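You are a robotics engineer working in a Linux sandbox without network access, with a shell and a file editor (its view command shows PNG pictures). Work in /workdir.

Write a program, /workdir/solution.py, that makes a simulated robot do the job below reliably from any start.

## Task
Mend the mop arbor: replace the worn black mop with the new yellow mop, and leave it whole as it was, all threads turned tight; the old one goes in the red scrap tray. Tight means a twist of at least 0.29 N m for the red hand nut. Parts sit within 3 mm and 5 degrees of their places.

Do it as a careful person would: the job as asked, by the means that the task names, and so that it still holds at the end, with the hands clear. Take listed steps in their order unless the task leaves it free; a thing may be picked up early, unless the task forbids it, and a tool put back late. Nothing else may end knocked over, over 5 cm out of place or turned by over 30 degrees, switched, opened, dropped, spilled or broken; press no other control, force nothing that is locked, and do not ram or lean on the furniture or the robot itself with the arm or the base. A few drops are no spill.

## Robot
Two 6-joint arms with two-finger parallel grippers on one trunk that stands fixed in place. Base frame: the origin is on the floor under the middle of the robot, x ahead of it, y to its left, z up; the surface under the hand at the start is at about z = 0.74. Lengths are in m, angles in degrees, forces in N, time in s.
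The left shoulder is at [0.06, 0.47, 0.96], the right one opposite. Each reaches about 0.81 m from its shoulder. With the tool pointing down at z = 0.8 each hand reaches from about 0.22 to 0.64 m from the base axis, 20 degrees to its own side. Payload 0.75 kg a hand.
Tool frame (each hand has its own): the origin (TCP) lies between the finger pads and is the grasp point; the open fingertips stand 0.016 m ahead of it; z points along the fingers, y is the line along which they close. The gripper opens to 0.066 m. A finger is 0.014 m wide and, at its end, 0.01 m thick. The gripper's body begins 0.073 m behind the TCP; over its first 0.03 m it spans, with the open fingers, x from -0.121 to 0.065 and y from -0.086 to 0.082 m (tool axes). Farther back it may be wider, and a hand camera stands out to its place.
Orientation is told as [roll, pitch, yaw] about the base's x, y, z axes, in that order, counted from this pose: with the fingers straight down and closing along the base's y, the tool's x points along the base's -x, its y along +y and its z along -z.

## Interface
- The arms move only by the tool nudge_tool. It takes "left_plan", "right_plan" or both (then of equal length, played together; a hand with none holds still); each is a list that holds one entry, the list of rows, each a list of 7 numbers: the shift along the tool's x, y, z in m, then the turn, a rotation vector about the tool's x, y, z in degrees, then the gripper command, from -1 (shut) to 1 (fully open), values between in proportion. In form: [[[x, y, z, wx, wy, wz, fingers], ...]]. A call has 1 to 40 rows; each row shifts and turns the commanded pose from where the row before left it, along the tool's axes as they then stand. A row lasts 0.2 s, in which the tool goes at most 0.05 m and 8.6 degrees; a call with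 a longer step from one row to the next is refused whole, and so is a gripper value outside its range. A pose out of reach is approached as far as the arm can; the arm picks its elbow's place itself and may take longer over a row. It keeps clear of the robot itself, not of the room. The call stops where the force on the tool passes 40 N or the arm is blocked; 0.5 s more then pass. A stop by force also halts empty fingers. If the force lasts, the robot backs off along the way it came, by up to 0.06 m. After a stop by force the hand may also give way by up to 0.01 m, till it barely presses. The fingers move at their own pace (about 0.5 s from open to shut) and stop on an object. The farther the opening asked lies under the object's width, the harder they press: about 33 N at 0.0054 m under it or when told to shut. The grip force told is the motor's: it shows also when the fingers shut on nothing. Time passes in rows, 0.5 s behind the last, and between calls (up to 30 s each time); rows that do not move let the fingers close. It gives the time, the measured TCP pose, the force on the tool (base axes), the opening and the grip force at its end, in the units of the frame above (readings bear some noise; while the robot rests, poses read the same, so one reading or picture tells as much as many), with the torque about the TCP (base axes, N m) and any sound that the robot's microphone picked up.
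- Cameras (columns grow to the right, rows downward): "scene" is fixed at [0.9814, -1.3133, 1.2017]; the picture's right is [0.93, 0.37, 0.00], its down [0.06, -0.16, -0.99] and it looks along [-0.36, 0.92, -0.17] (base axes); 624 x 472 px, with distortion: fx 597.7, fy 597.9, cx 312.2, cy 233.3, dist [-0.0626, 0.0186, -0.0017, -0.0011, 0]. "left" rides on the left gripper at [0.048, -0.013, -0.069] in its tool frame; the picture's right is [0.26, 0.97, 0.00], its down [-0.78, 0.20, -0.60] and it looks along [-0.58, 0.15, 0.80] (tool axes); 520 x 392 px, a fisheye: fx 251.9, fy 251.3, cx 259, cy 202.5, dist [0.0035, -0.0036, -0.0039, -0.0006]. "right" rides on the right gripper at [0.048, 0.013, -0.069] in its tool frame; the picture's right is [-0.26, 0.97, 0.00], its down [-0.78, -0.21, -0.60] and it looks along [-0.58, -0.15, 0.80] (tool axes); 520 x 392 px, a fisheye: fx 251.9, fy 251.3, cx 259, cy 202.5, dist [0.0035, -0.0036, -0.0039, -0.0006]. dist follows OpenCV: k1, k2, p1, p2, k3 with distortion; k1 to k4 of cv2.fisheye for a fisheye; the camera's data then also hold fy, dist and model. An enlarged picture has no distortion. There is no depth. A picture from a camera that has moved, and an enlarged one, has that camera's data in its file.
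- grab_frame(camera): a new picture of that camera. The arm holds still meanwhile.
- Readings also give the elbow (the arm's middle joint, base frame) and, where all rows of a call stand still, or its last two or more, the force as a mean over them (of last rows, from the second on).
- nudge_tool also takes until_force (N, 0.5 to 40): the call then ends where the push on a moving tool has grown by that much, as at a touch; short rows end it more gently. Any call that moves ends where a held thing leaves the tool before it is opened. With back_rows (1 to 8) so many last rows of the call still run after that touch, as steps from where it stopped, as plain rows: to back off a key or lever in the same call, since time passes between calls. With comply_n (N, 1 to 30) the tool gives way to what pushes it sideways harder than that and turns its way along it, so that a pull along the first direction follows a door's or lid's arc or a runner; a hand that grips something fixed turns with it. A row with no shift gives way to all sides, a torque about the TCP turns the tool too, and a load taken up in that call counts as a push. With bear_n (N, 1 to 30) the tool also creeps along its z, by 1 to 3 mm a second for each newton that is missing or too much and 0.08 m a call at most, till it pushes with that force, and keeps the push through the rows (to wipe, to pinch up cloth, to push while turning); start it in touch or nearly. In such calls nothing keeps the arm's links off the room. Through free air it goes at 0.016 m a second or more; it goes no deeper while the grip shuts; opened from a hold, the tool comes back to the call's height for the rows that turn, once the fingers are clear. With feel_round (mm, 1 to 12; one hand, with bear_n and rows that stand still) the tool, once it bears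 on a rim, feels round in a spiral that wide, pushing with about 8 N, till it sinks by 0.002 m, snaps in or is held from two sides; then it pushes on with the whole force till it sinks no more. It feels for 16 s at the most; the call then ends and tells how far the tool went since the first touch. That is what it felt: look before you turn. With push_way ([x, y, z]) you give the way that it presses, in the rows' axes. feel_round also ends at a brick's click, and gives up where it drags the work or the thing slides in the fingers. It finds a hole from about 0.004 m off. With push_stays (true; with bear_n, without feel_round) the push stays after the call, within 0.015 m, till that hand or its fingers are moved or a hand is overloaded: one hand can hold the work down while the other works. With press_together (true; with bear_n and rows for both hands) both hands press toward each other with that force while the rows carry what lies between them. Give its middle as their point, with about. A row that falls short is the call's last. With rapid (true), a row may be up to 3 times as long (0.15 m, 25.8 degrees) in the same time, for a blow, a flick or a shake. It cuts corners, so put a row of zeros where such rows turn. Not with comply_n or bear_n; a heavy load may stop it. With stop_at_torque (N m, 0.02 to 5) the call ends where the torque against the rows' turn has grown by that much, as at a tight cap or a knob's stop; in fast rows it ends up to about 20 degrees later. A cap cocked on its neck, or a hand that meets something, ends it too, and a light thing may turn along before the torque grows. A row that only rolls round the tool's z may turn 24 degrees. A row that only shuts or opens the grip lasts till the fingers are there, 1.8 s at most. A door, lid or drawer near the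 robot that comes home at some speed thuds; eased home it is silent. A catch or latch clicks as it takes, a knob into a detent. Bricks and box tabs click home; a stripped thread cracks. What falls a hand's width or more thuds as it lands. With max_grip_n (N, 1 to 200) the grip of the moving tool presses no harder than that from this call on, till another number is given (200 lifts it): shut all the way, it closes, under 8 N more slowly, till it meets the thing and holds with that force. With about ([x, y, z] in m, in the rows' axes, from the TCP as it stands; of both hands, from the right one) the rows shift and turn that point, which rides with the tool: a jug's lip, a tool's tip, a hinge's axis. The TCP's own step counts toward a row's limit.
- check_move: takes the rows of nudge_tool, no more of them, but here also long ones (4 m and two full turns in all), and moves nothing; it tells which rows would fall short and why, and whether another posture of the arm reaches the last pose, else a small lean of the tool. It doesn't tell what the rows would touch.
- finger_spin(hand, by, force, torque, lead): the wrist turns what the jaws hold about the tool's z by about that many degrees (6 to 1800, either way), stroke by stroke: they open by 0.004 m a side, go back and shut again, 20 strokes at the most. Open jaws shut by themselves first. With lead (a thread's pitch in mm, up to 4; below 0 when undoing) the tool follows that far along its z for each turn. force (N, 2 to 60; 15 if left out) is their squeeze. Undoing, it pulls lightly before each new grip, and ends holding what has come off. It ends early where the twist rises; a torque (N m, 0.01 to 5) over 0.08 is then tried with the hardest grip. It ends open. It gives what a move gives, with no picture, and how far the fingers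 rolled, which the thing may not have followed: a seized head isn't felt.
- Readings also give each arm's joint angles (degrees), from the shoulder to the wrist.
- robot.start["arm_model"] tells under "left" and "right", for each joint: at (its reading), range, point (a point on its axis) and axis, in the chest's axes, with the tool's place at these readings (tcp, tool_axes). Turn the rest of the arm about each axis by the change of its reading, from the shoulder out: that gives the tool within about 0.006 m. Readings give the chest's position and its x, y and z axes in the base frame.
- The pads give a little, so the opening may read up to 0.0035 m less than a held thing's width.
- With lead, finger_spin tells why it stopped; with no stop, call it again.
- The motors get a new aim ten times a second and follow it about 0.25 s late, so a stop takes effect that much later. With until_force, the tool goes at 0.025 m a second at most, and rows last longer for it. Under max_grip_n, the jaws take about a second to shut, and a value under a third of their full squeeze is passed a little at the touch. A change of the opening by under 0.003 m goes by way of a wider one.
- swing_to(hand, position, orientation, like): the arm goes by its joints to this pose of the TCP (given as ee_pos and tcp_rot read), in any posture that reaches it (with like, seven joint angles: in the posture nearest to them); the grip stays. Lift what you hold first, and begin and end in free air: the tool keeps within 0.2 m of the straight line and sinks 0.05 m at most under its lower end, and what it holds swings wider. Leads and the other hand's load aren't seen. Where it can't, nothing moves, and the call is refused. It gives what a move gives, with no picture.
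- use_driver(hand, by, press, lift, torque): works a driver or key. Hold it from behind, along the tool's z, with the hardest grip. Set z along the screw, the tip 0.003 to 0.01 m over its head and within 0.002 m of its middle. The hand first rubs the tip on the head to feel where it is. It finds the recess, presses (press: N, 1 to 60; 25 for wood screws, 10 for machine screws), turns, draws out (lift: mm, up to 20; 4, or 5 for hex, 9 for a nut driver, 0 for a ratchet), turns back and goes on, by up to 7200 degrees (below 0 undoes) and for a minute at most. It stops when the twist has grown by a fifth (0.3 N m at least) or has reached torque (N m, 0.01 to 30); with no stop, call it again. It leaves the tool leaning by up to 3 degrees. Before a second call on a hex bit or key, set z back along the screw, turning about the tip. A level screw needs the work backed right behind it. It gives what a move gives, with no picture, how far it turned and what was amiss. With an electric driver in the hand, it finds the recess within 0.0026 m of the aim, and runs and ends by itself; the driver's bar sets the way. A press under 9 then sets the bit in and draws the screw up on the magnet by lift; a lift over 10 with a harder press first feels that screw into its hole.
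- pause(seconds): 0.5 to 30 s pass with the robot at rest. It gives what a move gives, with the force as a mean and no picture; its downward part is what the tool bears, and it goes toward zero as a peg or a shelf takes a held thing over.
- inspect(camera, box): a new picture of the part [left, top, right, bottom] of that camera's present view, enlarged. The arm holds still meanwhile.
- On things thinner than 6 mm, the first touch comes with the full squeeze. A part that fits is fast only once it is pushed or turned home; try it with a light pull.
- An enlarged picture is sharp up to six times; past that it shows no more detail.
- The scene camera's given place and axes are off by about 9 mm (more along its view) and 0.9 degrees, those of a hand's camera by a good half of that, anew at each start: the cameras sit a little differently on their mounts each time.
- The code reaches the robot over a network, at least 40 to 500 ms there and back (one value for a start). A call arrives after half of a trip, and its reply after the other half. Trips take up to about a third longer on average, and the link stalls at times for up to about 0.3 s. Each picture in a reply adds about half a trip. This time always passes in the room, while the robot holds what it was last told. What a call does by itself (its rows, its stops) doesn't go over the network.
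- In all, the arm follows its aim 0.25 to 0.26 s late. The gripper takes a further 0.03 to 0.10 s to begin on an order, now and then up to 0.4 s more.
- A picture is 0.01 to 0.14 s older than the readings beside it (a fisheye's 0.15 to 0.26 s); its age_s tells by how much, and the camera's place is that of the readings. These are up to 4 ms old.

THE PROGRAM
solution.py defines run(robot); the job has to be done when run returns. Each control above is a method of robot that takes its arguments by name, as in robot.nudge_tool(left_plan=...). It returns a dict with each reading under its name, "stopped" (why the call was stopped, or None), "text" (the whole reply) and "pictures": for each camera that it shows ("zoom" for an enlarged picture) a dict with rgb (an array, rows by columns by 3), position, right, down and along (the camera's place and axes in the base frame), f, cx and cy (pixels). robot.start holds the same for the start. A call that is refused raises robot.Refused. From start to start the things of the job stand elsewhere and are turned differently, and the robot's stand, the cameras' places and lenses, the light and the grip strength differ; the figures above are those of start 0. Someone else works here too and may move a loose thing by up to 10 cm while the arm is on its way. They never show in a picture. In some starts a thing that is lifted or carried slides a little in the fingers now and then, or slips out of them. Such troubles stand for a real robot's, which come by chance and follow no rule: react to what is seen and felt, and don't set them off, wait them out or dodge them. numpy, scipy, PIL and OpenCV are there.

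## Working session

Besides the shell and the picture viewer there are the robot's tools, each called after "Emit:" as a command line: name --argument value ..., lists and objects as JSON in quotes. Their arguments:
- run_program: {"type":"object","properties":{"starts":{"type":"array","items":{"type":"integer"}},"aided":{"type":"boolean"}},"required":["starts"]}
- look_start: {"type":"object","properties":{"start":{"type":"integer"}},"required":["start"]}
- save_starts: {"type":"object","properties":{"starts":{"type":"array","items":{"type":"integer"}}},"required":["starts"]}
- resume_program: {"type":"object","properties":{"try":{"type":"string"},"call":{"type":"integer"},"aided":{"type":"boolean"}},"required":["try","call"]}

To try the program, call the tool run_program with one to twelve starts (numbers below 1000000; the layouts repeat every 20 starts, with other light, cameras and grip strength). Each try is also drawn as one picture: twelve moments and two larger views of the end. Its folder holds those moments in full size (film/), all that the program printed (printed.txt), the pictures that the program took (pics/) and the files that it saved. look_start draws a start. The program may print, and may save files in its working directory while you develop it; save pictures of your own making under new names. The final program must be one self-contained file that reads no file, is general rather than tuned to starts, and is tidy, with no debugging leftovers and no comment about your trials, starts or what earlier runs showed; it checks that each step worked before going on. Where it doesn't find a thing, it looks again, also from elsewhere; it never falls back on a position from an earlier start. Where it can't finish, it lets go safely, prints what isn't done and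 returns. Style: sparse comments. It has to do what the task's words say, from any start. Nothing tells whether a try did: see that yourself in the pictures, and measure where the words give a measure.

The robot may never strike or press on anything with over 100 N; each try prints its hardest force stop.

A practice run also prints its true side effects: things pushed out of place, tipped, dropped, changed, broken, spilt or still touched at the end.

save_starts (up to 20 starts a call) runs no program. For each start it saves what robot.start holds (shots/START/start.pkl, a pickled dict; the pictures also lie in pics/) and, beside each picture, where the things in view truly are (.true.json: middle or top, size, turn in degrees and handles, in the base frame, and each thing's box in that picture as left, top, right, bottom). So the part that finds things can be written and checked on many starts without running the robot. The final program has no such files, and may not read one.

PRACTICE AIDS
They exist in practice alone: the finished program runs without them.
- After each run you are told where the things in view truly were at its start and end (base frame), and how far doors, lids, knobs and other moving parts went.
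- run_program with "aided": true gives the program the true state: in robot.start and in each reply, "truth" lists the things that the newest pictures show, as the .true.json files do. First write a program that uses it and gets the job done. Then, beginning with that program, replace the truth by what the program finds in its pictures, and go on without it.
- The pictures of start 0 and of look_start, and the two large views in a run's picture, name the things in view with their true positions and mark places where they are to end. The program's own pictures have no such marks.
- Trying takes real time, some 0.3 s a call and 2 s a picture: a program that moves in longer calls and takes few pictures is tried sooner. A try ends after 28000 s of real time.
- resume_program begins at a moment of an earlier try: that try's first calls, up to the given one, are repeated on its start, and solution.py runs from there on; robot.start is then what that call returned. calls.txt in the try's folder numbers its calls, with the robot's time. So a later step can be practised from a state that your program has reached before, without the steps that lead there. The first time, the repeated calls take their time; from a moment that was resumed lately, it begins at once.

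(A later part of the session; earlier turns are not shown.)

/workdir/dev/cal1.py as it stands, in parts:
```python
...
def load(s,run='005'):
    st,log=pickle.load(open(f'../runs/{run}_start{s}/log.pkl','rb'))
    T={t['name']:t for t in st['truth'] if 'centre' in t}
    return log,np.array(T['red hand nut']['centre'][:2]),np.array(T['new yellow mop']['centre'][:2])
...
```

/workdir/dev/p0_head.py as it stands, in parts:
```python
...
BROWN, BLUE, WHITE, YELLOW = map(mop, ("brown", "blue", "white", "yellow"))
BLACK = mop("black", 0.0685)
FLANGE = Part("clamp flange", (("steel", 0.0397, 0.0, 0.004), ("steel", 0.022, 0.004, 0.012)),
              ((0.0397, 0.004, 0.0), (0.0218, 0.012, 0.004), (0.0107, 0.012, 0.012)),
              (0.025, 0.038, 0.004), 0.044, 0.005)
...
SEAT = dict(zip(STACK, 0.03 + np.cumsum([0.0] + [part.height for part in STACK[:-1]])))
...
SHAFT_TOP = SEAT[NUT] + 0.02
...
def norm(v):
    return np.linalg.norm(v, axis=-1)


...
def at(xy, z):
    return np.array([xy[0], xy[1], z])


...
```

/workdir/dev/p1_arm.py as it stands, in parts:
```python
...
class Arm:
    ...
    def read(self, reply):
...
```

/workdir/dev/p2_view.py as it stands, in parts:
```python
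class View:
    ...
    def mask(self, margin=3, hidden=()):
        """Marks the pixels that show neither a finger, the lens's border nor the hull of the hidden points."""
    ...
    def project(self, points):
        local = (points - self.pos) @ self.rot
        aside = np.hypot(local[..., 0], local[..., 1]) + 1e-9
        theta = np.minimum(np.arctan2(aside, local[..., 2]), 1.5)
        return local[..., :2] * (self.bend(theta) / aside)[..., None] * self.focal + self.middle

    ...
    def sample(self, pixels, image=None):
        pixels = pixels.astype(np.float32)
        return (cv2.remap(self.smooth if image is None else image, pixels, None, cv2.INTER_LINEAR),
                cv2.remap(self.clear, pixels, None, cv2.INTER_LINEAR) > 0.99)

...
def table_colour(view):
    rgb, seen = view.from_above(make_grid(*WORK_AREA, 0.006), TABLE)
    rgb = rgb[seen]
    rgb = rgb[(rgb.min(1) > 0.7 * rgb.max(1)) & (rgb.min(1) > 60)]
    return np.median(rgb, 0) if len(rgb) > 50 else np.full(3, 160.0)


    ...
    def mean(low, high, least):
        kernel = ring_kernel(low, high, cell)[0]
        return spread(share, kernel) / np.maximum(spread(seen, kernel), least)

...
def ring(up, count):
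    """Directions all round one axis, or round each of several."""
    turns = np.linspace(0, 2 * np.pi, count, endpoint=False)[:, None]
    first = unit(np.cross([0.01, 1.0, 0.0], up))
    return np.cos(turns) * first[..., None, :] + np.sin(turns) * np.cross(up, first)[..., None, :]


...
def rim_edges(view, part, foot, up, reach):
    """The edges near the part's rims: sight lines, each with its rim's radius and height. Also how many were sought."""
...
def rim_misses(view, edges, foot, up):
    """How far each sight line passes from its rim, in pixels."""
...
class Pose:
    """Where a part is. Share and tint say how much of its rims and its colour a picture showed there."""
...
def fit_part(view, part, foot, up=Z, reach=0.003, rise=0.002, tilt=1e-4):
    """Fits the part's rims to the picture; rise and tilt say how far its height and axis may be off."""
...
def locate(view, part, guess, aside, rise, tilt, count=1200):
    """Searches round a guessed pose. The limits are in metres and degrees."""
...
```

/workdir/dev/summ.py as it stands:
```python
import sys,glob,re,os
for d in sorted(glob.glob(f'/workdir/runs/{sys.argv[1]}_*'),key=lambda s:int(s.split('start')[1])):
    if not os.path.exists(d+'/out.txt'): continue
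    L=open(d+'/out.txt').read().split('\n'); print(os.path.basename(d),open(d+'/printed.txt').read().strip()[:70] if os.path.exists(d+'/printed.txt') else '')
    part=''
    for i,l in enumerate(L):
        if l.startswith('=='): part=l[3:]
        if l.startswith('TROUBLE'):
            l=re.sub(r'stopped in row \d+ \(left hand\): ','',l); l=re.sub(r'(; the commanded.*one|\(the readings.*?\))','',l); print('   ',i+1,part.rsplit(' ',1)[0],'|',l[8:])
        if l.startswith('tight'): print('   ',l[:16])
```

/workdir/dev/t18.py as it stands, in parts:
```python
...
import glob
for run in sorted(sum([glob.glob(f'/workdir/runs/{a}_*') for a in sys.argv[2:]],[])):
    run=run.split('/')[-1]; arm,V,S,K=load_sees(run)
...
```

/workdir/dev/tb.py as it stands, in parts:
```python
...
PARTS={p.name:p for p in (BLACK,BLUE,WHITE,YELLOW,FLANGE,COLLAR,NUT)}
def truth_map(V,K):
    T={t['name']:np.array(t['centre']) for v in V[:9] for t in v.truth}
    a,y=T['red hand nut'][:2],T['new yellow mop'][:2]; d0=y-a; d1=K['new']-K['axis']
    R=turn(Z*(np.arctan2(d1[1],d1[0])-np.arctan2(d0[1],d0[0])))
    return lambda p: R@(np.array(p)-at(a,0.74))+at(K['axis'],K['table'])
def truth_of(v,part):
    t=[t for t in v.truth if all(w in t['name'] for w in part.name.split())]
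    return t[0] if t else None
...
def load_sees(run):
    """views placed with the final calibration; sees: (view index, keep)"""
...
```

```bash
cd /workdir; python3 dev/summ.py 027; sed -n '/== clamp flange 0/,$p' runs/027_start25/out.txt | cut -c1-200 | grep -v "share 0.[0-3]" | head -90
```

```text
027_start25 The yellow mop is on, the nut is tight and the black mop is in the scr
    tight 0.66 0.17 
== clamp flange 0 216.5
spot clamp flange [0.282  0.741  0.7379]
  see 23 clamp flange [0.3461 0.1297 0.8563] tilt 1.5 share 0.63 tint 1.00 moved [ 0.8 -0.3  0.5] err [ 0.9 -0.4  0.5] true tilt 0
  see 24 clamp flange [0.3455 0.1303 0.8561] tilt 0.8 share 0.76 tint 1.00 moved [-0.6  0.6 -0.3] err [0.3 0.3 0.2] true tilt 0
down [-0.8  0.1  1.1] t 242.8 pos [0.3478 0.1286 0.876 ] z [-0.   0.3] F [-1.5  0.6 -0.2] gap 0.0657 q6 0 
gripped t 245.5 pos [0.3479 0.1282 0.876 ] z [0.  0.2] F [ 1.5 -3.1  1.8] gap 0.0431 q6 0 
slide 0.5 of 6.0 [-0.7  1. ] t 246.7 pos [0.3467 0.1287 0.8765] z [-0.3  0. ] F [  8.8 -11.3  -5.3] gap 0.0431 q6 0 
slide 1.1 of 8.0 [-0.5  1.5] t 248.0 pos [0.3468 0.1291 0.8776] z [-0.1  0.2] F [ 5.2 -4.4 -9.3] gap 0.0431 q6 0 
  see 25 clamp flange [0.345  0.1308 0.8585] tilt 0.7 share 0.49 tint 1.00 moved [-0.  -0.6 -0.1] err [ 0.8 -0.2  0.6] true tilt 1
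  see 25 clamp flange [0.3452 0.1305 0.8583] tilt 3.2 share 0.51 tint 0.98 moved [ 0.1 -0.9 -0.3] err [ 0.6 -0.6  0.4] true tilt 1
  held [ 2.7 -0.4 20. ] 0.4313
slide 9.0 of 8.0 [-0.2  0.7] t 252.7 pos [0.3473 0.1294 0.8876] z [ 0.4 -0.2] F [ 1.2 -1.9 -7.9] gap 0.0431 q6 10 
slide 12.8 of 12.0 [-0.4  0.7] t 254.2 pos [0.3471 0.1295 0.9003] z [ 0.4 -0.4] F [ 2.5 -1.9 -8.3] gap 0.0431 q6 10 
slide 14.9 of 12.0 [-0.1  0.7] t 255.8 pos [0.3474 0.1294 0.9152] z [ 0.3 -0.2] F [ 0.6 -1.3 -8.9] gap 0.0431 q6 11 
slide 10.4 of 9.7 [-0.8  1. ] t 257.1 pos [0.3467 0.1298 0.9256] z [ 0.3 -0.5] F [-0.5 -0.9 -7.3] gap 0.0431 q6 10 
  set down (0.6, -60, 0) 0.4313
  see 26 clamp flange [0.2858 0.7406 0.7885] tilt 0.9 share 0.84 tint 1.00 moved [ 0.4  0.  -1.3] err [ 2.7  0.4 -0.3] true tilt 1
  held [ 2.3 -0.3 21.4] -0.0376
placed [-0.6 -0.4 -0.8] t 273.7 pos [0.2837 0.7405 0.7584] z [-0.3 -0.1] F [-3.4 -4.8  3.3] gap 0.0433 q6 -59 
== clamp flange 1 275.7
  grip axes -40 0 0.0131
  see 27 clamp flange [0.2808 0.7414 0.7362] tilt 0.6 share 0.89 tint 1.00 moved [-0.5  0.9 -0.9] err [ 1.8  1.2 -1.7] true tilt 0
== white mop 0 284.5
spot white mop [0.345  0.516  0.7379]
  see 29 white mop [0.346  0.1293 0.8345] tilt 0.5 share 0.69 tint 0.94 moved [ 0.7 -0.7  0.6] err [ 0.8 -0.8  0.6] true tilt 0
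  see 30 white mop [0.3454 0.1303 0.8342] tilt 0.4 share 0.73 tint 0.82 moved [-0.5  1.  -0.3] err [0.2 0.3 0.3] true tilt 0
down [-0.1  0.3  0.8] t 304.1 pos [0.3469 0.1286 0.8629] z [ 0. -0.] F [ 2.4 -2.  -0.3] gap 0.0661 q6 0 
gripped t 306.2 pos [0.347  0.1287 0.8629] z [ 0. -0.] F [ 2.3 -2.7  0.8] gap 0.0494 q6 0 
slide 2.4 of 6.0 [-0.4  1.1] t 307.3 pos [0.3464 0.1294 0.8653] z [-0.2  0.1] F [ 1.1 -2.2 -8.2] gap 0.0494 q6 0 
slide 11.4 of 12.0 [-0.2  1.1] t 308.9 pos [0.3465 0.1294 0.8767] z [-0.1  0. ] F [ 1.5 -1.2 -7.5] gap 0.0494 q6 0 
slide 12.3 of 12.0 [0.5 1.5] t 310.4 pos [0.3472 0.1297 0.889 ] z [0.2 0.1] F [ 1.1 -1.1 -8.2] gap 0.0494 q6 0 
slide 11.8 of 12.0 [0.2 1.2] t 311.9 pos [0.3468 0.1295 0.9008] z [0.3 0. ] F [ 1.1 -0.2 -6.4] gap 0.0494 q6 1 
slide 13.0 of 12.0 [ 0.3 -0.4] t 313.6 pos [0.3471 0.1281 0.9138] z [ 0.  -0.3] F [ 3.4 -1.9 -5.5] gap 0.0494 q6 0 
slide 11.0 of 12.0 [0.  0.2] t 315.1 pos [0.3466 0.1285 0.9248] z [ 0.3 -0.1] F [ 0.9 -0.4 -7.9] gap 0.0494 q6 0 
slide 8.5 of 8.7 [-2.2  0. ] t 316.5 pos [0.3446 0.1285 0.9333] z [-0.2 -0.3] F [ 0.2 -0.6 -7. ] gap 0.0494 q6 0 
  set down (np.float64(1.0102717071156335), -90, 0) 0.143
  see 31 white mop [0.3455 0.5135 0.7882] tilt 0.5 share 0.83 tint 0.84 moved [-0.3 -0.2  0.4] err [1.8 0.5 0.3] true tilt 0
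  held [ 2.1 -0.3 28.3] 0.1557
placed [-1.3  0.8  0.2] t 331.0 pos [0.3444 0.5148 0.7664] z [-0.2 -0.1] F [-1.2  1.5  7.2] gap 0.0494 q6 -90 
== white mop 1 333.1
  grip axes -10 10 0.0127
  see 32 white mop [0.3433 0.5164 0.7379] tilt 0.4 share 0.91 tint 1.00 moved [-0.3 -0.4 -0.1] err [0.7 0.4 0.1] true tilt 0
== blue mop 0 344.2
spot blue mop [0.408  0.669  0.7379]
  see 34 blue mop [0.3455 0.1301 0.8115] tilt 1.0 share 0.79 tint 0.99 moved [ 0.2  0.  -0.3] err [ 0.4  0.1 -0.3] true tilt 0
  see 35 blue mop [0.3454 0.1301 0.8118] tilt 0.8 share 0.70 tint 0.96 moved [-0.1  0.1  0.3] err [ 0.2  0.1 -0.1] true tilt 0
down [ 0.7 -2.8  0.4] t 364.4 pos [0.3463 0.1314 0.8409] z [-0.3  0.3] F [ 0.  -0.5 -0.8] gap 0.0658 q6 0 
  see 36 blue mop [0.3455 0.1304 0.8118] tilt 0.7 share 0.77 tint 0.98 moved [0.1 0.2 0. ] err [ 0.4  0.4 -0. ] true tilt 0
down [ 1.4 -0.5  0.5] t 370.0 pos [0.3457 0.1295 0.8408] z [-0.4 -0. ] F [ 0.2 -0.6 -0.3] gap 0.0658 q6 0 
gripped t 372.5 pos [0.3458 0.1295 0.841 ] z [-0.4 -0. ] F [ 0.4 -1.4 -0.2] gap 0.0491 q6 0 
slide 2.9 of 6.0 [0.  1.2] t 373.6 pos [0.3459 0.1305 0.844 ] z [-0.4  0.4] F [ 1.8 -1.2 -8.1] gap 0.0491 q6 0 
slide 12.4 of 12.0 [-0.1  1.1] t 375.1 pos [0.3457 0.1304 0.8563] z [-0.2  0.4] F [ 0.8  0.2 -7.9] gap 0.0491 q6 0 
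slide 11.7 of 12.0 [ 0.9 -0.3] t 376.7 pos [0.3466 0.1292 0.8681] z [ 0. -0.] F [ 0.8  0.5 -6.2] gap 0.0491 q6 -1 
slide 12.0 of 12.0 [ 0.2 -0.3] t 378.2 pos [0.3459 0.1292 0.8801] z [0.  0.1] F [ 0.6  0.6 -6.5] gap 0.0491 q6 0 
slide 12.5 of 12.0 [-0.2  0.3] t 379.7 pos [0.3454 0.1298 0.8926] z [0.1 0. ] F [ 1.  -1.7 -7.9] gap 0.0491 q6 0 
slide 13.0 of 12.0 [0.1 0.2] t 381.3 pos [0.3457 0.1298 0.9055] z [ 0.3 -0.2] F [ 1.2 -0.1 -7.4] gap 0.0491 q6 0 
slide 15.1 of 12.0 [-0.  -0.2] t 382.6 pos [0.3458 0.1294 0.9207] z [-0.2 -0.3] F [ 0.4 -1.2 -7.5] gap 0.0491 q6 -1 
slide 15.6 of 12.0 [-0.2 -1.2] t 383.9 pos [0.3456 0.1283 0.9363] z [-0. -0.] F [ 1.6  0.3 -6.8] gap 0.0491 q6 0 
  set down (1.2, 120, 0) -0.1193
  see 37 blue mop [0.4107 0.6694 0.7872] tilt 0.7 share 0.90 tint 1.00 moved [-0.3 -0.4 -0.6] err [ 1.7 -0.3 -0.6] true tilt 1
  held [ 0.6  0.5 29.8] 0.0207
placed [ 0.8 -0.1 -0.4] t 403.9 pos [0.4086 0.6696 0.7672] z [ 0.2 -0.1] F [ 0.4 -1.3  3.5] gap 0.0486 q6 120 
== blue mop 1 406.1
  grip axes 0 10 0.0126
  see 38 blue mop [0.4089 0.6687 0.7367] tilt 0.5 share 0.94 tint 1.00 moved [-0.1 -0.1 -0.7] err [ 1.  -0.1 -1.1] true tilt 0
== black mop 0 419.1
tray (np.float32(0.7915629), array([0.582, 0.092]), np.float64(0.7853981633974483))
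  see 40 black mop [0.3446 0.1302 0.7899] tilt 0.3 share 0.64 tint 0.77 moved [-0.7  0.2  0. ] err [-0.7  0.3  0. ] true tilt 0
  see 41 black mop [0.3444 0.1306 0.7897] tilt 0.5 share 0.62 tint 0.85 moved [-0.2  0.4 -0.2] err [-0.8  0.6 -0.2] true tilt 0
down [0.5 0.6 1.2] t 440.6 pos [0.3417 0.133  0.8204] z [ 17.1 -20.7] F [-1.3 -0.7  0.1] gap 0.0658 q6 -1 
gripped t 443.8 pos [0.3426 0.133  0.8209] z [ 17.1 -20.9] F [-1.7 -0.3  1.3] gap 0.0492 q6 -1 
slide 5.0 of 6.0 [-0.7  0.7] t 445.0 pos [0.3428 0.1331 0.826 ] z [ 16.8 -21.2] F [ 1.1 -2.  -6.8] gap 0.0492 q6 -6 
slide 10.7 of 12.0 [-0.4  1.7] t 446.6 pos [0.3431 0.134  0.8367] z [ 16.8 -21. ] F [-0.3 -0.9 -8.6] gap 0.0492 q6 -5 
slide 11.4 of 12.0 [-0.8  0.3] t 448.1 pos [0.3426 0.1326 0.848 ] z [ 16.8 -21.2] F [-1.3 -0.5 -8.1] gap 0.0492 q6 -5 
slide 12.2 of 12.0 [0.3 0.2] t 449.4 pos [0.3436 0.1326 0.8602] z [ 17.  -21.3] F [ 0.7 -0.7 -7.6] gap 0.0492 q6 -4 
slide 13.0 of 12.0 [0.6 0.7] t 450.9 pos [0.3439 0.1332 0.8732] z [ 17.3 -21.3] F [ 1.3 -0.1 -7.1] gap 0.0492 q6 -3 
slide 12.0 of 12.0 [0.8 1. ] t 452.4 pos [0.3442 0.1334 0.8852] z [ 17.  -21.1] F [ 0.7  0.2 -7.9] gap 0.0492 q6 -3 
slide 11.5 of 12.0 [-0.4  0.4] t 454.0 pos [0.343  0.1328 0.8966] z [ 16.9 -21.3] F [ 1.1  0.4 -7.2] gap 0.0492 q6 -4 
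slide 11.3 of 12.0 [0.2 0.2] t 455.5 pos [0.3436 0.1326 0.9079] z [ 16.9 -21.2] F [ 0.8  0.8 -7.6] gap 0.0492 q6 -4 
slide 12.8 of 12.0 [0.7 0.2] t 456.8 pos [0.3439 0.1328 0.9207] z [ 17.2 -21.5] F [ 1.6 -0.3 -7.3] gap 0.0492 q6 -3 
slide 12.5 of 12.0 [1.1 0.4] t 458.3 pos [0.3445 0.1328 0.9332] z [ 17.1 -21.1] F [ 1.9  1.4 -6.8] gap 0.0492 q6 -3 
slide 2.5 of 3.0 [0.1 0.4] t 459.2 pos [0.3435 0.1329 0.9356] z [ 16.9 -21.4] F [ 0.7 -0.8 -7.6] gap 0.0492 q6 -3 
  set down (0.0, 0, 0) 28.3357
  see 42 black mop [0.5848 0.0888 0.794 ] tilt 0.2 share 0.83 tint 0.85 moved [ 0.1 -0.3  0.2] err [-1.  -0.1 -1.8] true tilt 1
  held [11.8 -0.2 28.9] 28.614
placed [ 1.6  1.  -1. ] t 473.0 pos [0.5809 0.0952 0.7719] z [ 22.3 -16.1] F [-11.4  10.    2. ] gap 0.0492 q6 0 
== black mop 1 475.1
  grip axes 0 28 0.0197
  see 43 black mop [0.5853 0.0922 0.74  ] tilt 0.7 share 0.91 tint 0.75 moved [ 1.7 -0.8 -0.9] err [-1.3  0.3 -1.9] true tilt 0
tray (np.float32(0.79493827), array([0.582, 0.092]), np.float64(0.7853981633974483))
```

```bash
cd /workdir; ls runs/026_start25/pics | grep png | tr '\n' ' '; python3 - <<'EOF'
import glob,cv2,json,numpy as np
F=sorted(glob.glob('/workdir/runs/026_start25/pics/*left.png'))
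print(len(F)); ims=[]
for f in F[24:44]:
    im=cv2.resize(cv2.imread(f),(312,235)); j=json.load(open(f[:-4]+'.json'))
    cv2.putText(im,f.split('/')[-1][:3]+' '+str(np.round(j['position'],2)),(3,14),0,0.45,(255,0,255),1); ims.append(im)
while len(ims)%5: ims.append(ims[0]*0)
cv2.imwrite('/tmp/m.png',np.vstack([np.hstack(ims[i:i+5]) for i in range(0,len(ims),5)]))
EOF
```

```text
000_left.png 000_right.png 000_scene.png 005_left.png 008_left.png 012_left.png 015_left.png 019_left.png 023_left.png 027_left.png 031_left.png 035_left.png 038_left.png 042_left.png 046_left.png 049_left.png 056_left.png 105_left.png 116_left.png 121_left.png 125_left.png 132_left.png 144_left.png 155_left.png 161_left.png 165_left.png 172_left.png 185_left.png 190_left.png 194_left.png 201_left.png 205_left.png 210_left.png 216_left.png 220_left.png 225_left.png 232_left.png 236_left.png 242_left.png 248_left.png 253_left.png 257_left.png 264_left.png 270_left.png 274_left.png 279_left.png 285_left.png 289_left.png 294_left.png 300_left.png 304_left.png 308_left.png 315_left.png 319_left.png 324_left.png 329_left.png 334_left.png 338_left.png 344_left.png 348_left.png 354_left.png 359_left.png 363_left.png 368_left.png 374_left.png 378_left.png 383_left.png 388_left.png 393_left.png 397_left.png 403_left.png 407_left.png 412_left.png 418_left.png 422_left.png 426_left.png 433_left.png 438_left.png 442_left.png 446_left.png 453_left.png 458_left.png 463_left.png 468_left.png 472_left.png 476_left.png 483_left.png 487_left.png 492_left.png 87
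```

View /tmp/m.png

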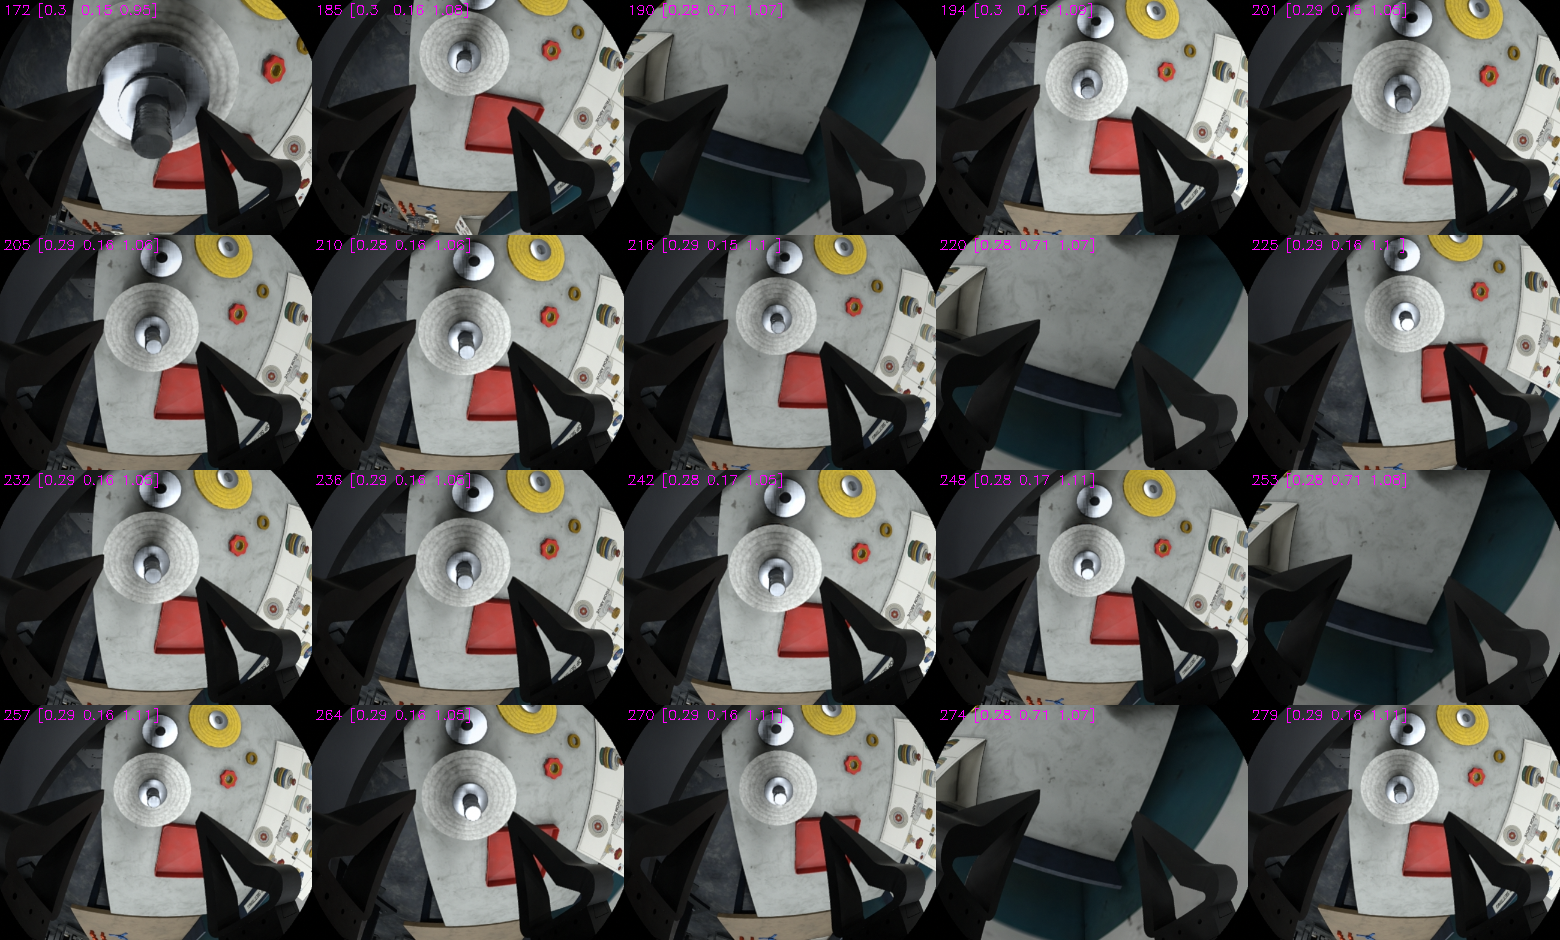

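```bash
cd /workdir; for d in runs/02[01457]*; do awk -v d=$d '/^== /{p=$2" "$3} /^gripped/{g=$3; gp=$5" "$6" "$7} /left the tool|has slipped/ && /TROUBLE/{print d, p, "| gripped", g, gp, "|", $(NF-3), $(NF-2), $(NF-1), $NF}' $d/out.txt; done; python3 - <<'EOF'
import cv2,numpy as np
ims=[cv2.imread(f'/workdir/runs/026_start25/pics/{n}_left.png') for n in ('205','236')]
cv2.imwrite('/tmp/m.png',np.hstack([cv2.resize(i[0:100,210:330],None,fx=5,fy=5,interpolation=cv2.INTER_CUBIC) for i in ims]))
EOF
```

```text
runs/020_start1 blue mop | gripped 469.8 [0.3662 0.459 0.7665] | 474.7 [0.3681 0.4602 0.9123]
runs/021_start9 hand nut | gripped 139.5 [0.354 0.1363 0.9066] | 151.9 [0.3333 0.3219 0.9631]
runs/024_start15 collar 0 | gripped 239.5 [0.3527 0.1292 0.883 | 246.0 [0.3528 0.1291 0.9333]
runs/024_start15 collar 1 | gripped 287.2 [0.3518 0.1295 0.8836] | [0.3458 0.4154 0.801 ]
runs/024_start15 collar 2 | gripped 347.8 [0.3618 0.401 0.7526] | 358.0 [0.3041 0.4706 0.8049]
runs/025_start7 blue mop | gripped 538.2 [0.3473 0.6075 0.7722] | 543.1 [0.3515 0.6099 0.8485]
```

View /tmp/m.png

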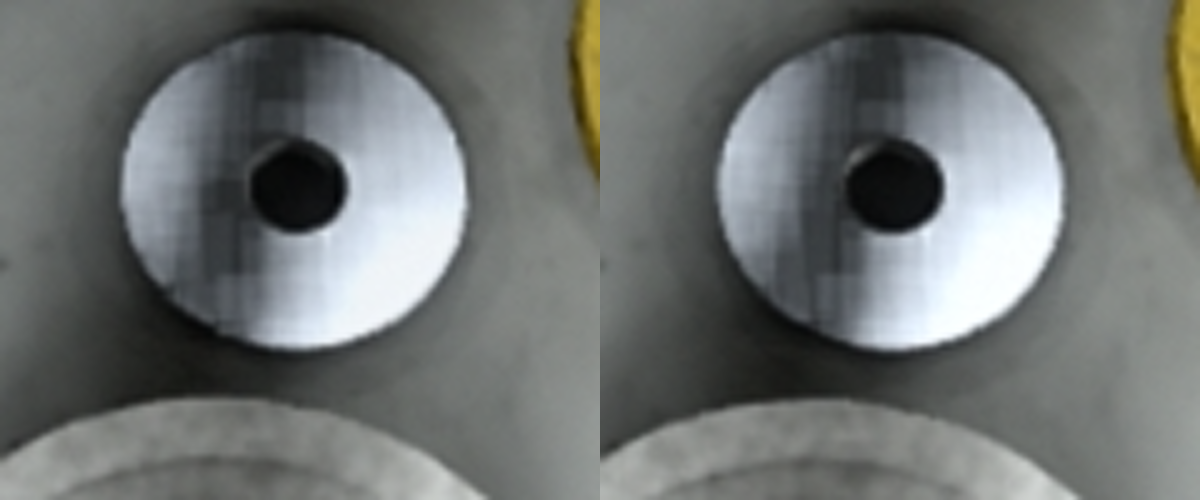

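```bash
cd /workdir/dev; cat > t19.py <<'EOF'
from tb import *
import glob
def per_rim(v,part,p):
    out=[]
    for rim in part.rims:
        q=replace(part,rims=(rim,)); e,t=rim_edges(v,q,p.foot,p.up,0.0005)
        lim=max(0.8,0.0004*v.focal[0]/norm(p.foot-v.pos))
        out.append((abs(rim_misses(v,e,p.foot,p.up))<lim).sum()/max(t,20) if len(e) else 0)
    return np.round(out,2)
def cloth(v,p,r):
    rgb,seen=v.sample(v.project((p.foot+0.004*Z+r*ring(Z,72))[None])); return rgb[seen]/v.white
for run in sorted(sum([glob.glob(f'/workdir/runs/{a}_*') for a in sys.argv[1:]],[])):
    run=run.split('/')[-1]; arm,V,S,K=load_sees(run)
    M=truth_map([V[i] for i in range(9)],K); top=K['table']+SHAFT_TOP; done=set(); cnt={}
    for n,k in S:
        part=PARTS[k['part']]
        if part not in (WHITE,FLANGE) or n in done: continue
        v=V[n]; t=truth_of(v,part)
        if t is None or v.gap<0.06: continue
        foot=M(t['centre'])-part.height/2*Z
        if norm(foot[:2]-K['axis'])>0.005 or foot[2]>top-0.008 or not 0.1<norm(v.pos-foot)<0.2: continue
        done.add(n); v.white=table_colour(V[0]); g=Pose(at(K['axis'],K['table']+SEAT[FLANGE]),Z)
        v.mask(3,[np.vstack([at(K['axis'],z)+0.0105*ring(Z,8) for z in (g.foot[2]+0.012,top)])]); s=''
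        for a in ((0.01,0.006,2),(0.02,0.015,2)):
            p=locate(v,FLANGE,g,*a); s+=' | %s s%.2f %s'%(((p.foot-g.foot)*1000).round(0),p.share,per_rim(v,FLANGE,p))
        print(run[4:],n,part.name[:5],s,flush=True)
EOF
OMP_NUM_THREADS=1 python3 t19.py 024 025 | sort -k3,3
```

```text
start12 23 clamp  | [ 1. -1. -0.] s0.62 [0.71 0.59 0.  ] | [ 1. -1. -0.] s0.62 [0.73 0.51 0.  ]
start12 24 clamp  | [ 1.  0. -1.] s0.64 [0.75 0.6  0.  ] | [ 0.  0. -0.] s0.71 [0.77 0.62 0.  ]
start12 75 clamp  | [ 0.  0. -1.] s0.67 [0.83 0.54 0.  ] | [ 0.  0. -1.] s0.68 [0.81 0.5  0.  ]
start15 45 clamp  | [ 1. -1. -1.] s0.67 [0.83 0.41 0.  ] | [ 1. -1. -1.] s0.66 [0.83 0.43 0.  ]
start15 46 clamp  | [-0.  0. -0.] s0.68 [0.74 0.6  0.  ] | [-0.  0. -0.] s0.64 [0.65 0.62 0.  ]
start15 98 clamp  | [ 0.  1. -1.] s0.64 [0.75 0.5  0.  ] | [ 0.  1. -1.] s0.63 [0.74 0.48 0.  ]
start16 23 clamp  | [1. 0. 0.] s0.62 [0.79 0.41 0.  ] | [1. 1. 0.] s0.65 [0.79 0.44 0.  ]
start16 24 clamp  | [-0.  1.  1.] s0.69 [0.64 0.72 0.  ] | [-0.  1.  1.] s0.69 [0.64 0.74 0.  ]
start16 67 clamp  | [0. 1. 0.] s0.61 [0.83 0.35 0.  ] | [0. 1. 0.] s0.62 [0.84 0.35 0.  ]
start17 22 clamp  | [ 0. -0. -0.] s0.72 [0.83 0.58 0.  ] | [ 0. -0. -0.] s0.73 [0.83 0.62 0.  ]
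start17 22 clamp  | [-0.  0. -1.] s0.71 [0.78 0.57 0.  ] | [-0.  0. -1.] s0.71 [0.79 0.55 0.  ]
start17 23 clamp  | [ 0.  0. -1.] s0.66 [0.77 0.58 0.  ] | [ 0.  0. -1.] s0.64 [0.77 0.56 0.  ]
start17 23 clamp  | [-0.  0. -0.] s0.68 [0.81 0.54 0.  ] | [-0.  0. -0.] s0.65 [0.79 0.54 0.  ]
start17 65 clamp  | [ 0.  0. -1.] s0.69 [0.75 0.54 0.  ] | [ 0.  0. -1.] s0.65 [0.75 0.54 0.  ]
start18 22 clamp  | [ 0. -0. -0.] s0.63 [0.86 0.35 0.  ] | [ 0. -0. -0.] s0.64 [0.86 0.35 0.  ]
start18 23 clamp  | [ 0. -0. -1.] s0.69 [0.82 0.6  0.  ] | [ 0. -0. -1.] s0.67 [0.8  0.58 0.  ]
start18 74 clamp  | [ 0.  0. -0.] s0.57 [0.78 0.29 0.  ] | [ 0.  1. -0.] s0.59 [0.78 0.29 0.  ]
start19 22 clamp  | [ 1. -0. -0.] s0.65 [0.72 0.53 0.  ] | [ 1. -0.  0.] s0.62 [0.8  0.43 0.  ]
start19 66 clamp  | [ 1. -1.  0.] s0.62 [0.71 0.47 0.  ] | [ 1. -1.  0.] s0.60 [0.71 0.51 0.  ]
start6 22 clamp  | [ 2. -0.  1.] s0.66 [0.76 0.52 0.  ] | [ 2. -0.  1.] s0.66 [0.76 0.54 0.  ]
start6 23 clamp  | [ 1. -0. -1.] s0.65 [0.7  0.62 0.  ] | [ 1. -0. -1.] s0.65 [0.7 0.6 0. ]
start6 65 clamp  | [ 1. -1.  1.] s0.61 [0.78 0.43 0.  ] | [ 1. -1.  1.] s0.60 [0.75 0.37 0.  ]
start7 23 clamp  | [-0. -0. -0.] s0.61 [0.71 0.51 0.  ] | [-0. -0. -0.] s0.66 [0.75 0.51 0.  ]
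start7 24 clamp  | [-0. -0.  0.] s0.78 [0.74 0.75 0.  ] | [-0. -0.  0.] s0.77 [0.74 0.75 0.  ]
start7 70 clamp  | [-1.  0. -0.] s0.66 [0.8  0.56 0.  ] | [-1.  1.  0.] s0.71 [0.86 0.52 0.  ]
start9 22 clamp  | [ 0. -0.  1.] s0.71 [0.88 0.45 0.  ] | [ 0. -0.  1.] s0.72 [0.85 0.59 0.  ]
start9 23 clamp  | [-0.  0.  0.] s0.77 [0.75 0.77 0.  ] | [-0.  0.  1.] s0.75 [0.75 0.77 0.  ]
start9 65 clamp  | [1. 1. 1.] s0.65 [0.76 0.5  0.  ] | [1. 1. 1.] s0.67 [0.75 0.52 0.  ]
start12 28 white  | [-3.  3.  2.] s0.56 [0.44 0.66 0.  ] | [-3.  3.  2.] s0.56 [0.48 0.68 0.  ]
start12 29 white  | [-4.  3. -4.] s0.43 [0.45 0.39 0.61] | [-4.  3. -4.] s0.47 [0.45 0.41 0.58]
start12 69 white  | [-3.  3.  2.] s0.50 [0.35 0.62 0.  ] | [-3.  3.  2.] s0.52 [0.37 0.68 0.  ]
start15 50 white  | [-3.  3.  0.] s0.52 [0.4  0.66 0.2 ] | [-3.  3.  0.] s0.50 [0.38 0.64 0.2 ]
start15 51 white  | [-4.  2. -4.] s0.60 [0.4  0.69 0.72] | [-3.  2. -4.] s0.62 [0.43 0.74 0.75]
start15 92 white  | [-3.  2.  1.] s0.47 [0.42 0.55 0.  ] | [-3.  2.  1.] s0.51 [0.45 0.57 0.05]
start16 28 white  | [-3.  3.  1.] s0.63 [0.47 0.72 0.45] | [-3.  3.  1.] s0.64 [0.46 0.74 0.35]
start16 29 white  | [-4.  3. -4.] s0.44 [0.5  0.33 0.54] | [-3.  3. -5.] s0.45 [0.43 0.33 0.62]
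start16 30 white  | [-4.  3. -4.] s0.42 [0.43 0.39 0.53] | [-4.  3. -4.] s0.44 [0.36 0.41 0.61]
start16 61 white  | [-4.  4.  1.] s0.61 [0.45 0.66 0.73] | [-4.  4.  1.] s0.58 [0.5  0.66 0.68]
start17 27 white  | [-4.  2.  1.] s0.55 [0.37 0.75 0.15] | [-4.  2.  1.] s0.51 [0.35 0.77 0.15]
start17 27 white  | [-4.  3.  1.] s0.52 [0.39 0.79 0.3 ] | [-4.  3.  1.] s0.51 [0.36 0.71 0.25]
start17 28 white  | [-3.  2. -4.] s0.58 [0.46 0.63 0.68] | [-3.  2. -4.] s0.59 [0.46 0.63 0.68]
start17 28 white  | [-4.  3. -3.] s0.51 [0.43 0.45 0.65] | [-4.  3. -3.] s0.53 [0.51 0.45 0.59]
start17 59 white  | [-4.  3.  1.] s0.55 [0.41 0.79 0.45] | [-3.  3.  1.] s0.51 [0.3  0.83 0.45]
start18 27 white  | [-3.  2. -1.] s0.52 [0.32 0.81 0.35] | [-3.  3. -0.] s0.51 [0.32 0.79 0.3 ]
start18 28 white  | [-3.  2. -4.] s0.51 [0.45 0.61 0.45] | [-3.  2. -4.] s0.49 [0.51 0.61 0.43]
start18 60 white  | [-3.  3. -2.] s0.55 [0.31 0.71 0.65] | [-3.  3. -2.] s0.56 [0.36 0.75 0.65]
start19 28 white  | [-3.  3.  0.] s0.51 [0.34 0.49 0.75] | [-3.  3.  0.] s0.48 [0.41 0.47 0.75]
start19 29 white  | [-3.  2. -5.] s0.57 [0.56 0.74 0.27] | [-3.  2. -5.] s0.60 [0.63 0.74 0.34]
start19 60 white  | [-3.  3. -0.] s0.55 [0.36 0.47 0.8 ] | [-3.  3.  0.] s0.52 [0.38 0.47 0.8 ]
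start6 27 white  | [-2.  2. -0.] s0.53 [0.29 0.85 0.  ] | [-2.  2.  0.] s0.67 [0.47 0.87 0.  ]
start6 28 white  | [-3.  2. -5.] s0.51 [0.4  0.46 0.62] | [-3.  2. -5.] s0.50 [0.4  0.43 0.66]
start6 59 white  | [-4.  2.  1.] s0.63 [0.43 0.81 0.55] | [-4.  3. -0.] s0.72 [0.53 0.89 0.6 ]
start7 28 white  | [-4.  2. -1.] s0.53 [0.38 0.68 0.65] | [-4.  2. -1.] s0.54 [0.36 0.68 0.6 ]
start7 29 white  | [-4.  2. -5.] s0.52 [0.53 0.33 0.74] | [-4.  2. -5.] s0.51 [0.53 0.33 0.71]
start7 64 white  | [-3.  3. -0.] s0.52 [0.27 0.72 0.55] | [-3.  3. -0.] s0.54 [0.34 0.68 0.4 ]
start9 27 white  | [-3.  1.  0.] s0.63 [0.47 0.85 0.  ] | [-3.  1.  0.] s0.63 [0.44 0.85 0.  ]
start9 28 white  | [-4.  2. -4.] s0.48 [0.4  0.53 0.53] | [-4.  2. -4.] s0.49 [0.42 0.55 0.53]
start9 59 white  | [-4.  3.  1.] s0.61 [0.34 0.79 0.67] | [-4.  3.  0.] s0.61 [0.39 0.79 0.71]
```

```bash
cd /workdir/dev; python3 - <<'EOF'
s=open('t19.py').read()
s=s.replace("""for a in ((0.01,0.006,2),(0.02,0.015,2)):
            p=locate(v,FLANGE,g,*a); s+=' | %s s%.2f %s'%(((p.foot-g.foot)*1000).round(0),p.share,per_rim(v,FLANGE,p))""",
"""p=locate(v,FLANGE,g,0.01,0.006,2); w=Pose(at(K['axis'],K['table']+SEAT[WHITE]),Z); q=fit_part(v,WHITE,w.foot,Z,0.002); h=fit_part(v,replace(WHITE,rims=WHITE.rims[1:2]),w.foot,Z,0.0015,0.001)
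        s='%.2f %.2f %s hub %.2f'%(p.share,q.share,per_rim(v,WHITE,q),h.share)""")
open('t20.py','w').write(s)
EOF
OMP_NUM_THREADS=1 python3 t20.py 024 025 | sort -k3,3 | cut -d' ' -f3- | paste - - -
```

```text
clamp 0.62 0.55 [0.94 0.09 0.  ] hub 0.32	clamp 0.64 0.38 [0.88 0.11 0.07] hub 0.19	clamp 0.67 0.59 [0.94 0.17 0.  ] hub 0.43
clamp 0.67 0.58 [0.96 0.19 0.  ] hub 0.37	clamp 0.68 0.38 [0.94 0.19 0.08] hub 0.33	clamp 0.64 0.64 [0.94 0.3  0.  ] hub 0.25
clamp 0.62 0.57 [0.95 0.17 0.1 ] hub 0.53	clamp 0.69 0.35 [0.89 0.16 0.07] hub 0.22	clamp 0.61 0.56 [0.95 0.24 0.1 ] hub 0.46
clamp 0.71 0.60 [0.94 0.27 0.  ] hub 0.36	clamp 0.72 0.57 [0.92 0.23 0.  ] hub 0.38	clamp 0.66 0.38 [0.89 0.11 0.27] hub 0.30
clamp 0.68 0.43 [0.92 0.15 0.2 ] hub 0.31	clamp 0.69 0.61 [0.96 0.25 0.  ] hub 0.47	clamp 0.63 0.57 [0.89 0.19 0.  ] hub 0.32
clamp 0.69 0.30 [0.76 0.09 0.03] hub 0.24	clamp 0.57 0.63 [0.92 0.3  0.15] hub 0.34	clamp 0.65 0.52 [0.9  0.11 0.  ] hub 0.30
clamp 0.62 0.54 [0.91 0.13 0.  ] hub 0.25	clamp 0.66 0.59 [0.92 0.21 0.  ] hub 0.28	clamp 0.65 0.38 [0.88 0.15 0.13] hub 0.26
clamp 0.61 0.57 [0.94 0.17 0.  ] hub 0.42	clamp 0.61 0.56 [0.92 0.17 0.  ] hub 0.26	clamp 0.78 0.42 [0.98 0.24 0.06] hub 0.27
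clamp 0.66 0.59 [0.97 0.13 0.05] hub 0.28	clamp 0.71 0.67 [0.95 0.4  0.05] hub 0.32	clamp 0.77 0.38 [0.92 0.26 0.  ] hub 0.30
clamp 0.65 0.59 [0.95 0.28 0.05] hub 0.32	white 0.56 0.70 [0.83 0.56 0.1 ] hub 0.72	white 0.43 0.73 [0.92 0.69 0.56] hub 0.68
white 0.50 0.75 [0.95 0.53 0.05] hub 0.72	white 0.52 0.70 [0.94 0.49 0.2 ] hub 0.60	white 0.60 0.86 [0.93 0.81 0.85] hub 0.85
white 0.47 0.78 [0.98 0.6  0.  ] hub 0.63	white 0.63 0.74 [0.93 0.49 0.6 ] hub 0.74	white 0.44 0.72 [0.89 0.68 0.67] hub 0.65
white 0.42 0.61 [0.7  0.54 0.61] hub 0.56	white 0.61 0.67 [0.85 0.46 0.74] hub 0.44	white 0.52 0.69 [0.94 0.51 0.3 ] hub 0.75
white 0.55 0.66 [0.9  0.45 0.  ] hub 0.64	white 0.51 0.80 [0.94 0.75 0.76] hub 0.78	white 0.58 0.82 [0.9  0.79 0.77] hub 0.77
white 0.55 0.72 [0.96 0.55 0.2 ] hub 0.72	white 0.52 0.67 [0.89 0.41 0.45] hub 0.74	white 0.51 0.65 [0.86 0.53 0.6 ] hub 0.62
white 0.55 0.62 [0.9  0.33 0.6 ] hub 0.55	white 0.51 0.69 [0.78 0.54 0.9 ] hub 0.64	white 0.57 0.75 [0.88 0.76 0.59] hub 0.73
white 0.55 0.74 [0.92 0.54 0.85] hub 0.54	white 0.53 0.68 [0.92 0.44 0.  ] hub 0.61	white 0.51 0.72 [0.94 0.67 0.61] hub 0.65
white 0.63 0.62 [0.91 0.33 0.5 ] hub 0.85	white 0.53 0.67 [0.91 0.31 0.8 ] hub 0.70	white 0.52 0.72 [0.84 0.62 0.74] hub 0.64
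white 0.52 0.63 [0.9  0.31 0.55] hub 0.70	white 0.63 0.66 [0.94 0.36 0.  ] hub 0.60	white 0.48 0.68 [0.81 0.69 0.59] hub 0.67
white 0.61 0.62 [0.9  0.28 0.7 ] hub 0.83		
```

```bash
cd /workdir/dev; cat > t21.py <<'EOF'
from tb import *
import glob
def contrast(v,part,p,d):
    px=v.project(p.foot+part.band[2]*p.up+(part.radius+np.array([-d,d]))[:,None,None]*ring(p.up,72))
    rgb,seen=v.sample(px); x=np.log(rgb[0]+20)-np.log(rgb[1]+20); x=x[seen.all(0)]
    return [np.percentile(norm(x),50),np.median(x[:,2]-x[:,0]),np.median(abs(x[:,2]-x[:,0]))] if len(x)>5 else [0,0,0]
R={}
for run in sorted(sum([glob.glob(f'/workdir/runs/{a}_*') for a in sys.argv[1:]],[])):
    run=run.split('/')[-1]; arm,V,S,K=load_sees(run)
    M=truth_map([V[i] for i in range(9)],K); top=K['table']+SHAFT_TOP; done=set()
    for n,k in S:
        part=PARTS[k['part']]
        if part not in (WHITE,FLANGE,BLUE,YELLOW,BLACK) or n in done: continue
        v=V[n]; t=truth_of(v,part)
        if t is None or v.gap<0.06 or t['tilt']>3: continue
        foot=M(t['centre'])-part.height/2*Z
        if norm(v.pos-foot)>0.2 or norm(k['pose'][0]-foot)>0.005: continue
        on=norm(foot[:2]-K['axis'])<0.005
        done.add(n); v.white=table_colour(V[0])
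        v.mask(3,[np.vstack([at(K['axis'],z)+0.0105*ring(Z,8) for z in (foot[2]+0.02,top)])] if on else [])
        p=Pose(*k['pose']) if part is FLANGE else locate(v,FLANGE,Pose(foot+0.02*Z,Z),0.01,0.006,2)
        if p.good: R.setdefault((part.name,on),[]).append(contrast(v,FLANGE,p,0.003)+[p.share])
for k,x in R.items(): x=np.array(x); print(k,len(x),'min',x.min(0).round(3),'med',np.median(x,0).round(3),'max',x.max(0).round(3))
EOF
OMP_NUM_THREADS=1 python3 t21.py 020 021 024 025
```

```text
('clamp flange', np.True_) 67 min [0.297 0.075 0.075 0.5  ] med [0.559 0.091 0.091 0.658] max [0.718 0.108 0.108 0.781]
('clamp flange', np.False_) 67 min [0.137 0.055 0.055 0.722] med [0.347 0.072 0.072 0.825] max [0.91 0.1  0.1  0.96]
('white mop', np.True_) 70 min [ 0.068 -0.005  0.003  0.425] med [ 0.107 -0.001  0.004  0.567] max [0.281 0.001 0.008 0.68 ]
('white mop', np.False_) 66 min [ 0.041 -0.002  0.002  0.425] med [ 0.087 -0.     0.004  0.514] max [0.164 0.003 0.006 0.668]
('black mop', np.True_) 41 min [ 0.112 -0.01   0.007  0.441] med [0.258 0.004 0.026 0.517] max [0.457 0.023 0.063 0.625]
('black mop', np.False_) 25 min [ 0.086 -0.005  0.008  0.421] med [ 0.125 -0.002  0.01   0.455] max [0.151 0.002 0.012 0.515]
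('blue mop', np.True_) 1 min [ 0.364 -0.08   0.08   0.461] med [ 0.364 -0.08   0.08   0.461] max [ 0.364 -0.08   0.08   0.461]
```

```bash
cd /workdir/dev; cat > t22.py <<'EOF'
from tb import *
import glob
def blue(v,part,p):
    inner,outer,level=part.band; radii=np.tile(np.linspace(inner,outer,5)[1:-1],12)[:,None]
    rgb,seen=v.sample(v.project((p.foot+radii*ring(p.up,36)+level*p.up)[None])); rgb=rgb[seen]/v.white+0.02
    x=rgb[:,2]/rgb[:,0]
    return [np.median(x)]+[np.clip((x-l)/0.03+0.5,0,1).mean() for l in (1.02,1.03,1.04)]
R={}
for run in sorted(sum([glob.glob(f'/workdir/runs/{a}_*') for a in sys.argv[1:]],[])):
    run=run.split('/')[-1]; arm,V,S,K=load_sees(run)
    M=truth_map([V[i] for i in range(9)],K); top=K['table']+SHAFT_TOP; done=set(); W=np.median([table_colour(V[i]) for i in range(5)],0)
    for n,k in S:
        part=PARTS[k['part']]
        if part not in (WHITE,FLANGE,BLACK) or n in done: continue
        v=V[n]; t=truth_of(v,part)
        if t is None or t['tilt']>6: continue
        foot=M(t['centre'])-part.height/2*Z
        if norm(k['pose'][0]-foot)>0.005: continue
        on='held' if v.gap<0.06 else 'shaft' if norm(foot[:2]-K['axis'])<0.005 else 'table'
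        done.add(n); v.white=W
        v.mask(3,[np.vstack([at(K['axis'],z)+0.0105*ring(Z,8) for z in (foot[2]+0.02,top)])] if on=='shaft' else [])
        p=Pose(k['pose'][0]+0.02*Z*(part is not FLANGE),Z)
        R.setdefault((part.name,on),[]).append(blue(v,FLANGE,p))
for k,x in sorted(R.items()): x=np.array(x); print(k,len(x),'min',x.min(0).round(3),'med',np.median(x,0).round(3),'max',x.max(0).round(3))
EOF
OMP_NUM_THREADS=1 python3 t22.py 020 021 024 025
```

```text
('black mop', 'held') 21 min [0.77 0.   0.   0.  ] med [0.799 0.    0.    0.   ] max [0.851 0.007 0.    0.   ]
('black mop', 'shaft') 43 min [0.753 0.    0.    0.   ] med [0.803 0.    0.    0.   ] max [0.842 0.045 0.045 0.045]
('black mop', 'table') 30 min [0.73 0.   0.   0.  ] med [0.781 0.    0.    0.   ] max [0.819 0.    0.    0.   ]
('clamp flange', 'held') 85 min [1.06  0.8   0.789 0.776] med [1.096 1.    0.998 0.975] max [1.114 1.    1.    1.   ]
('clamp flange', 'shaft') 67 min [1.07  0.564 0.553 0.542] med [1.097 1.    1.    1.   ] max [1.118 1.    1.    1.   ]
('clamp flange', 'table') 69 min [1.059 0.948 0.845 0.697] med [1.088 1.    1.    0.998] max [1.107 1.    1.    1.   ]
('white mop', 'held') 85 min [0.956 0.    0.    0.   ] med [0.981 0.    0.    0.   ] max [0.992 0.091 0.055 0.043]
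('white mop', 'shaft') 70 min [0.97 0.   0.   0.  ] med [0.989 0.    0.    0.   ] max [0.997 0.033 0.01  0.   ]
('white mop', 'table') 72 min [0.963 0.    0.    0.   ] med [0.986 0.    0.    0.   ] max [1.    0.085 0.063 0.056]
```

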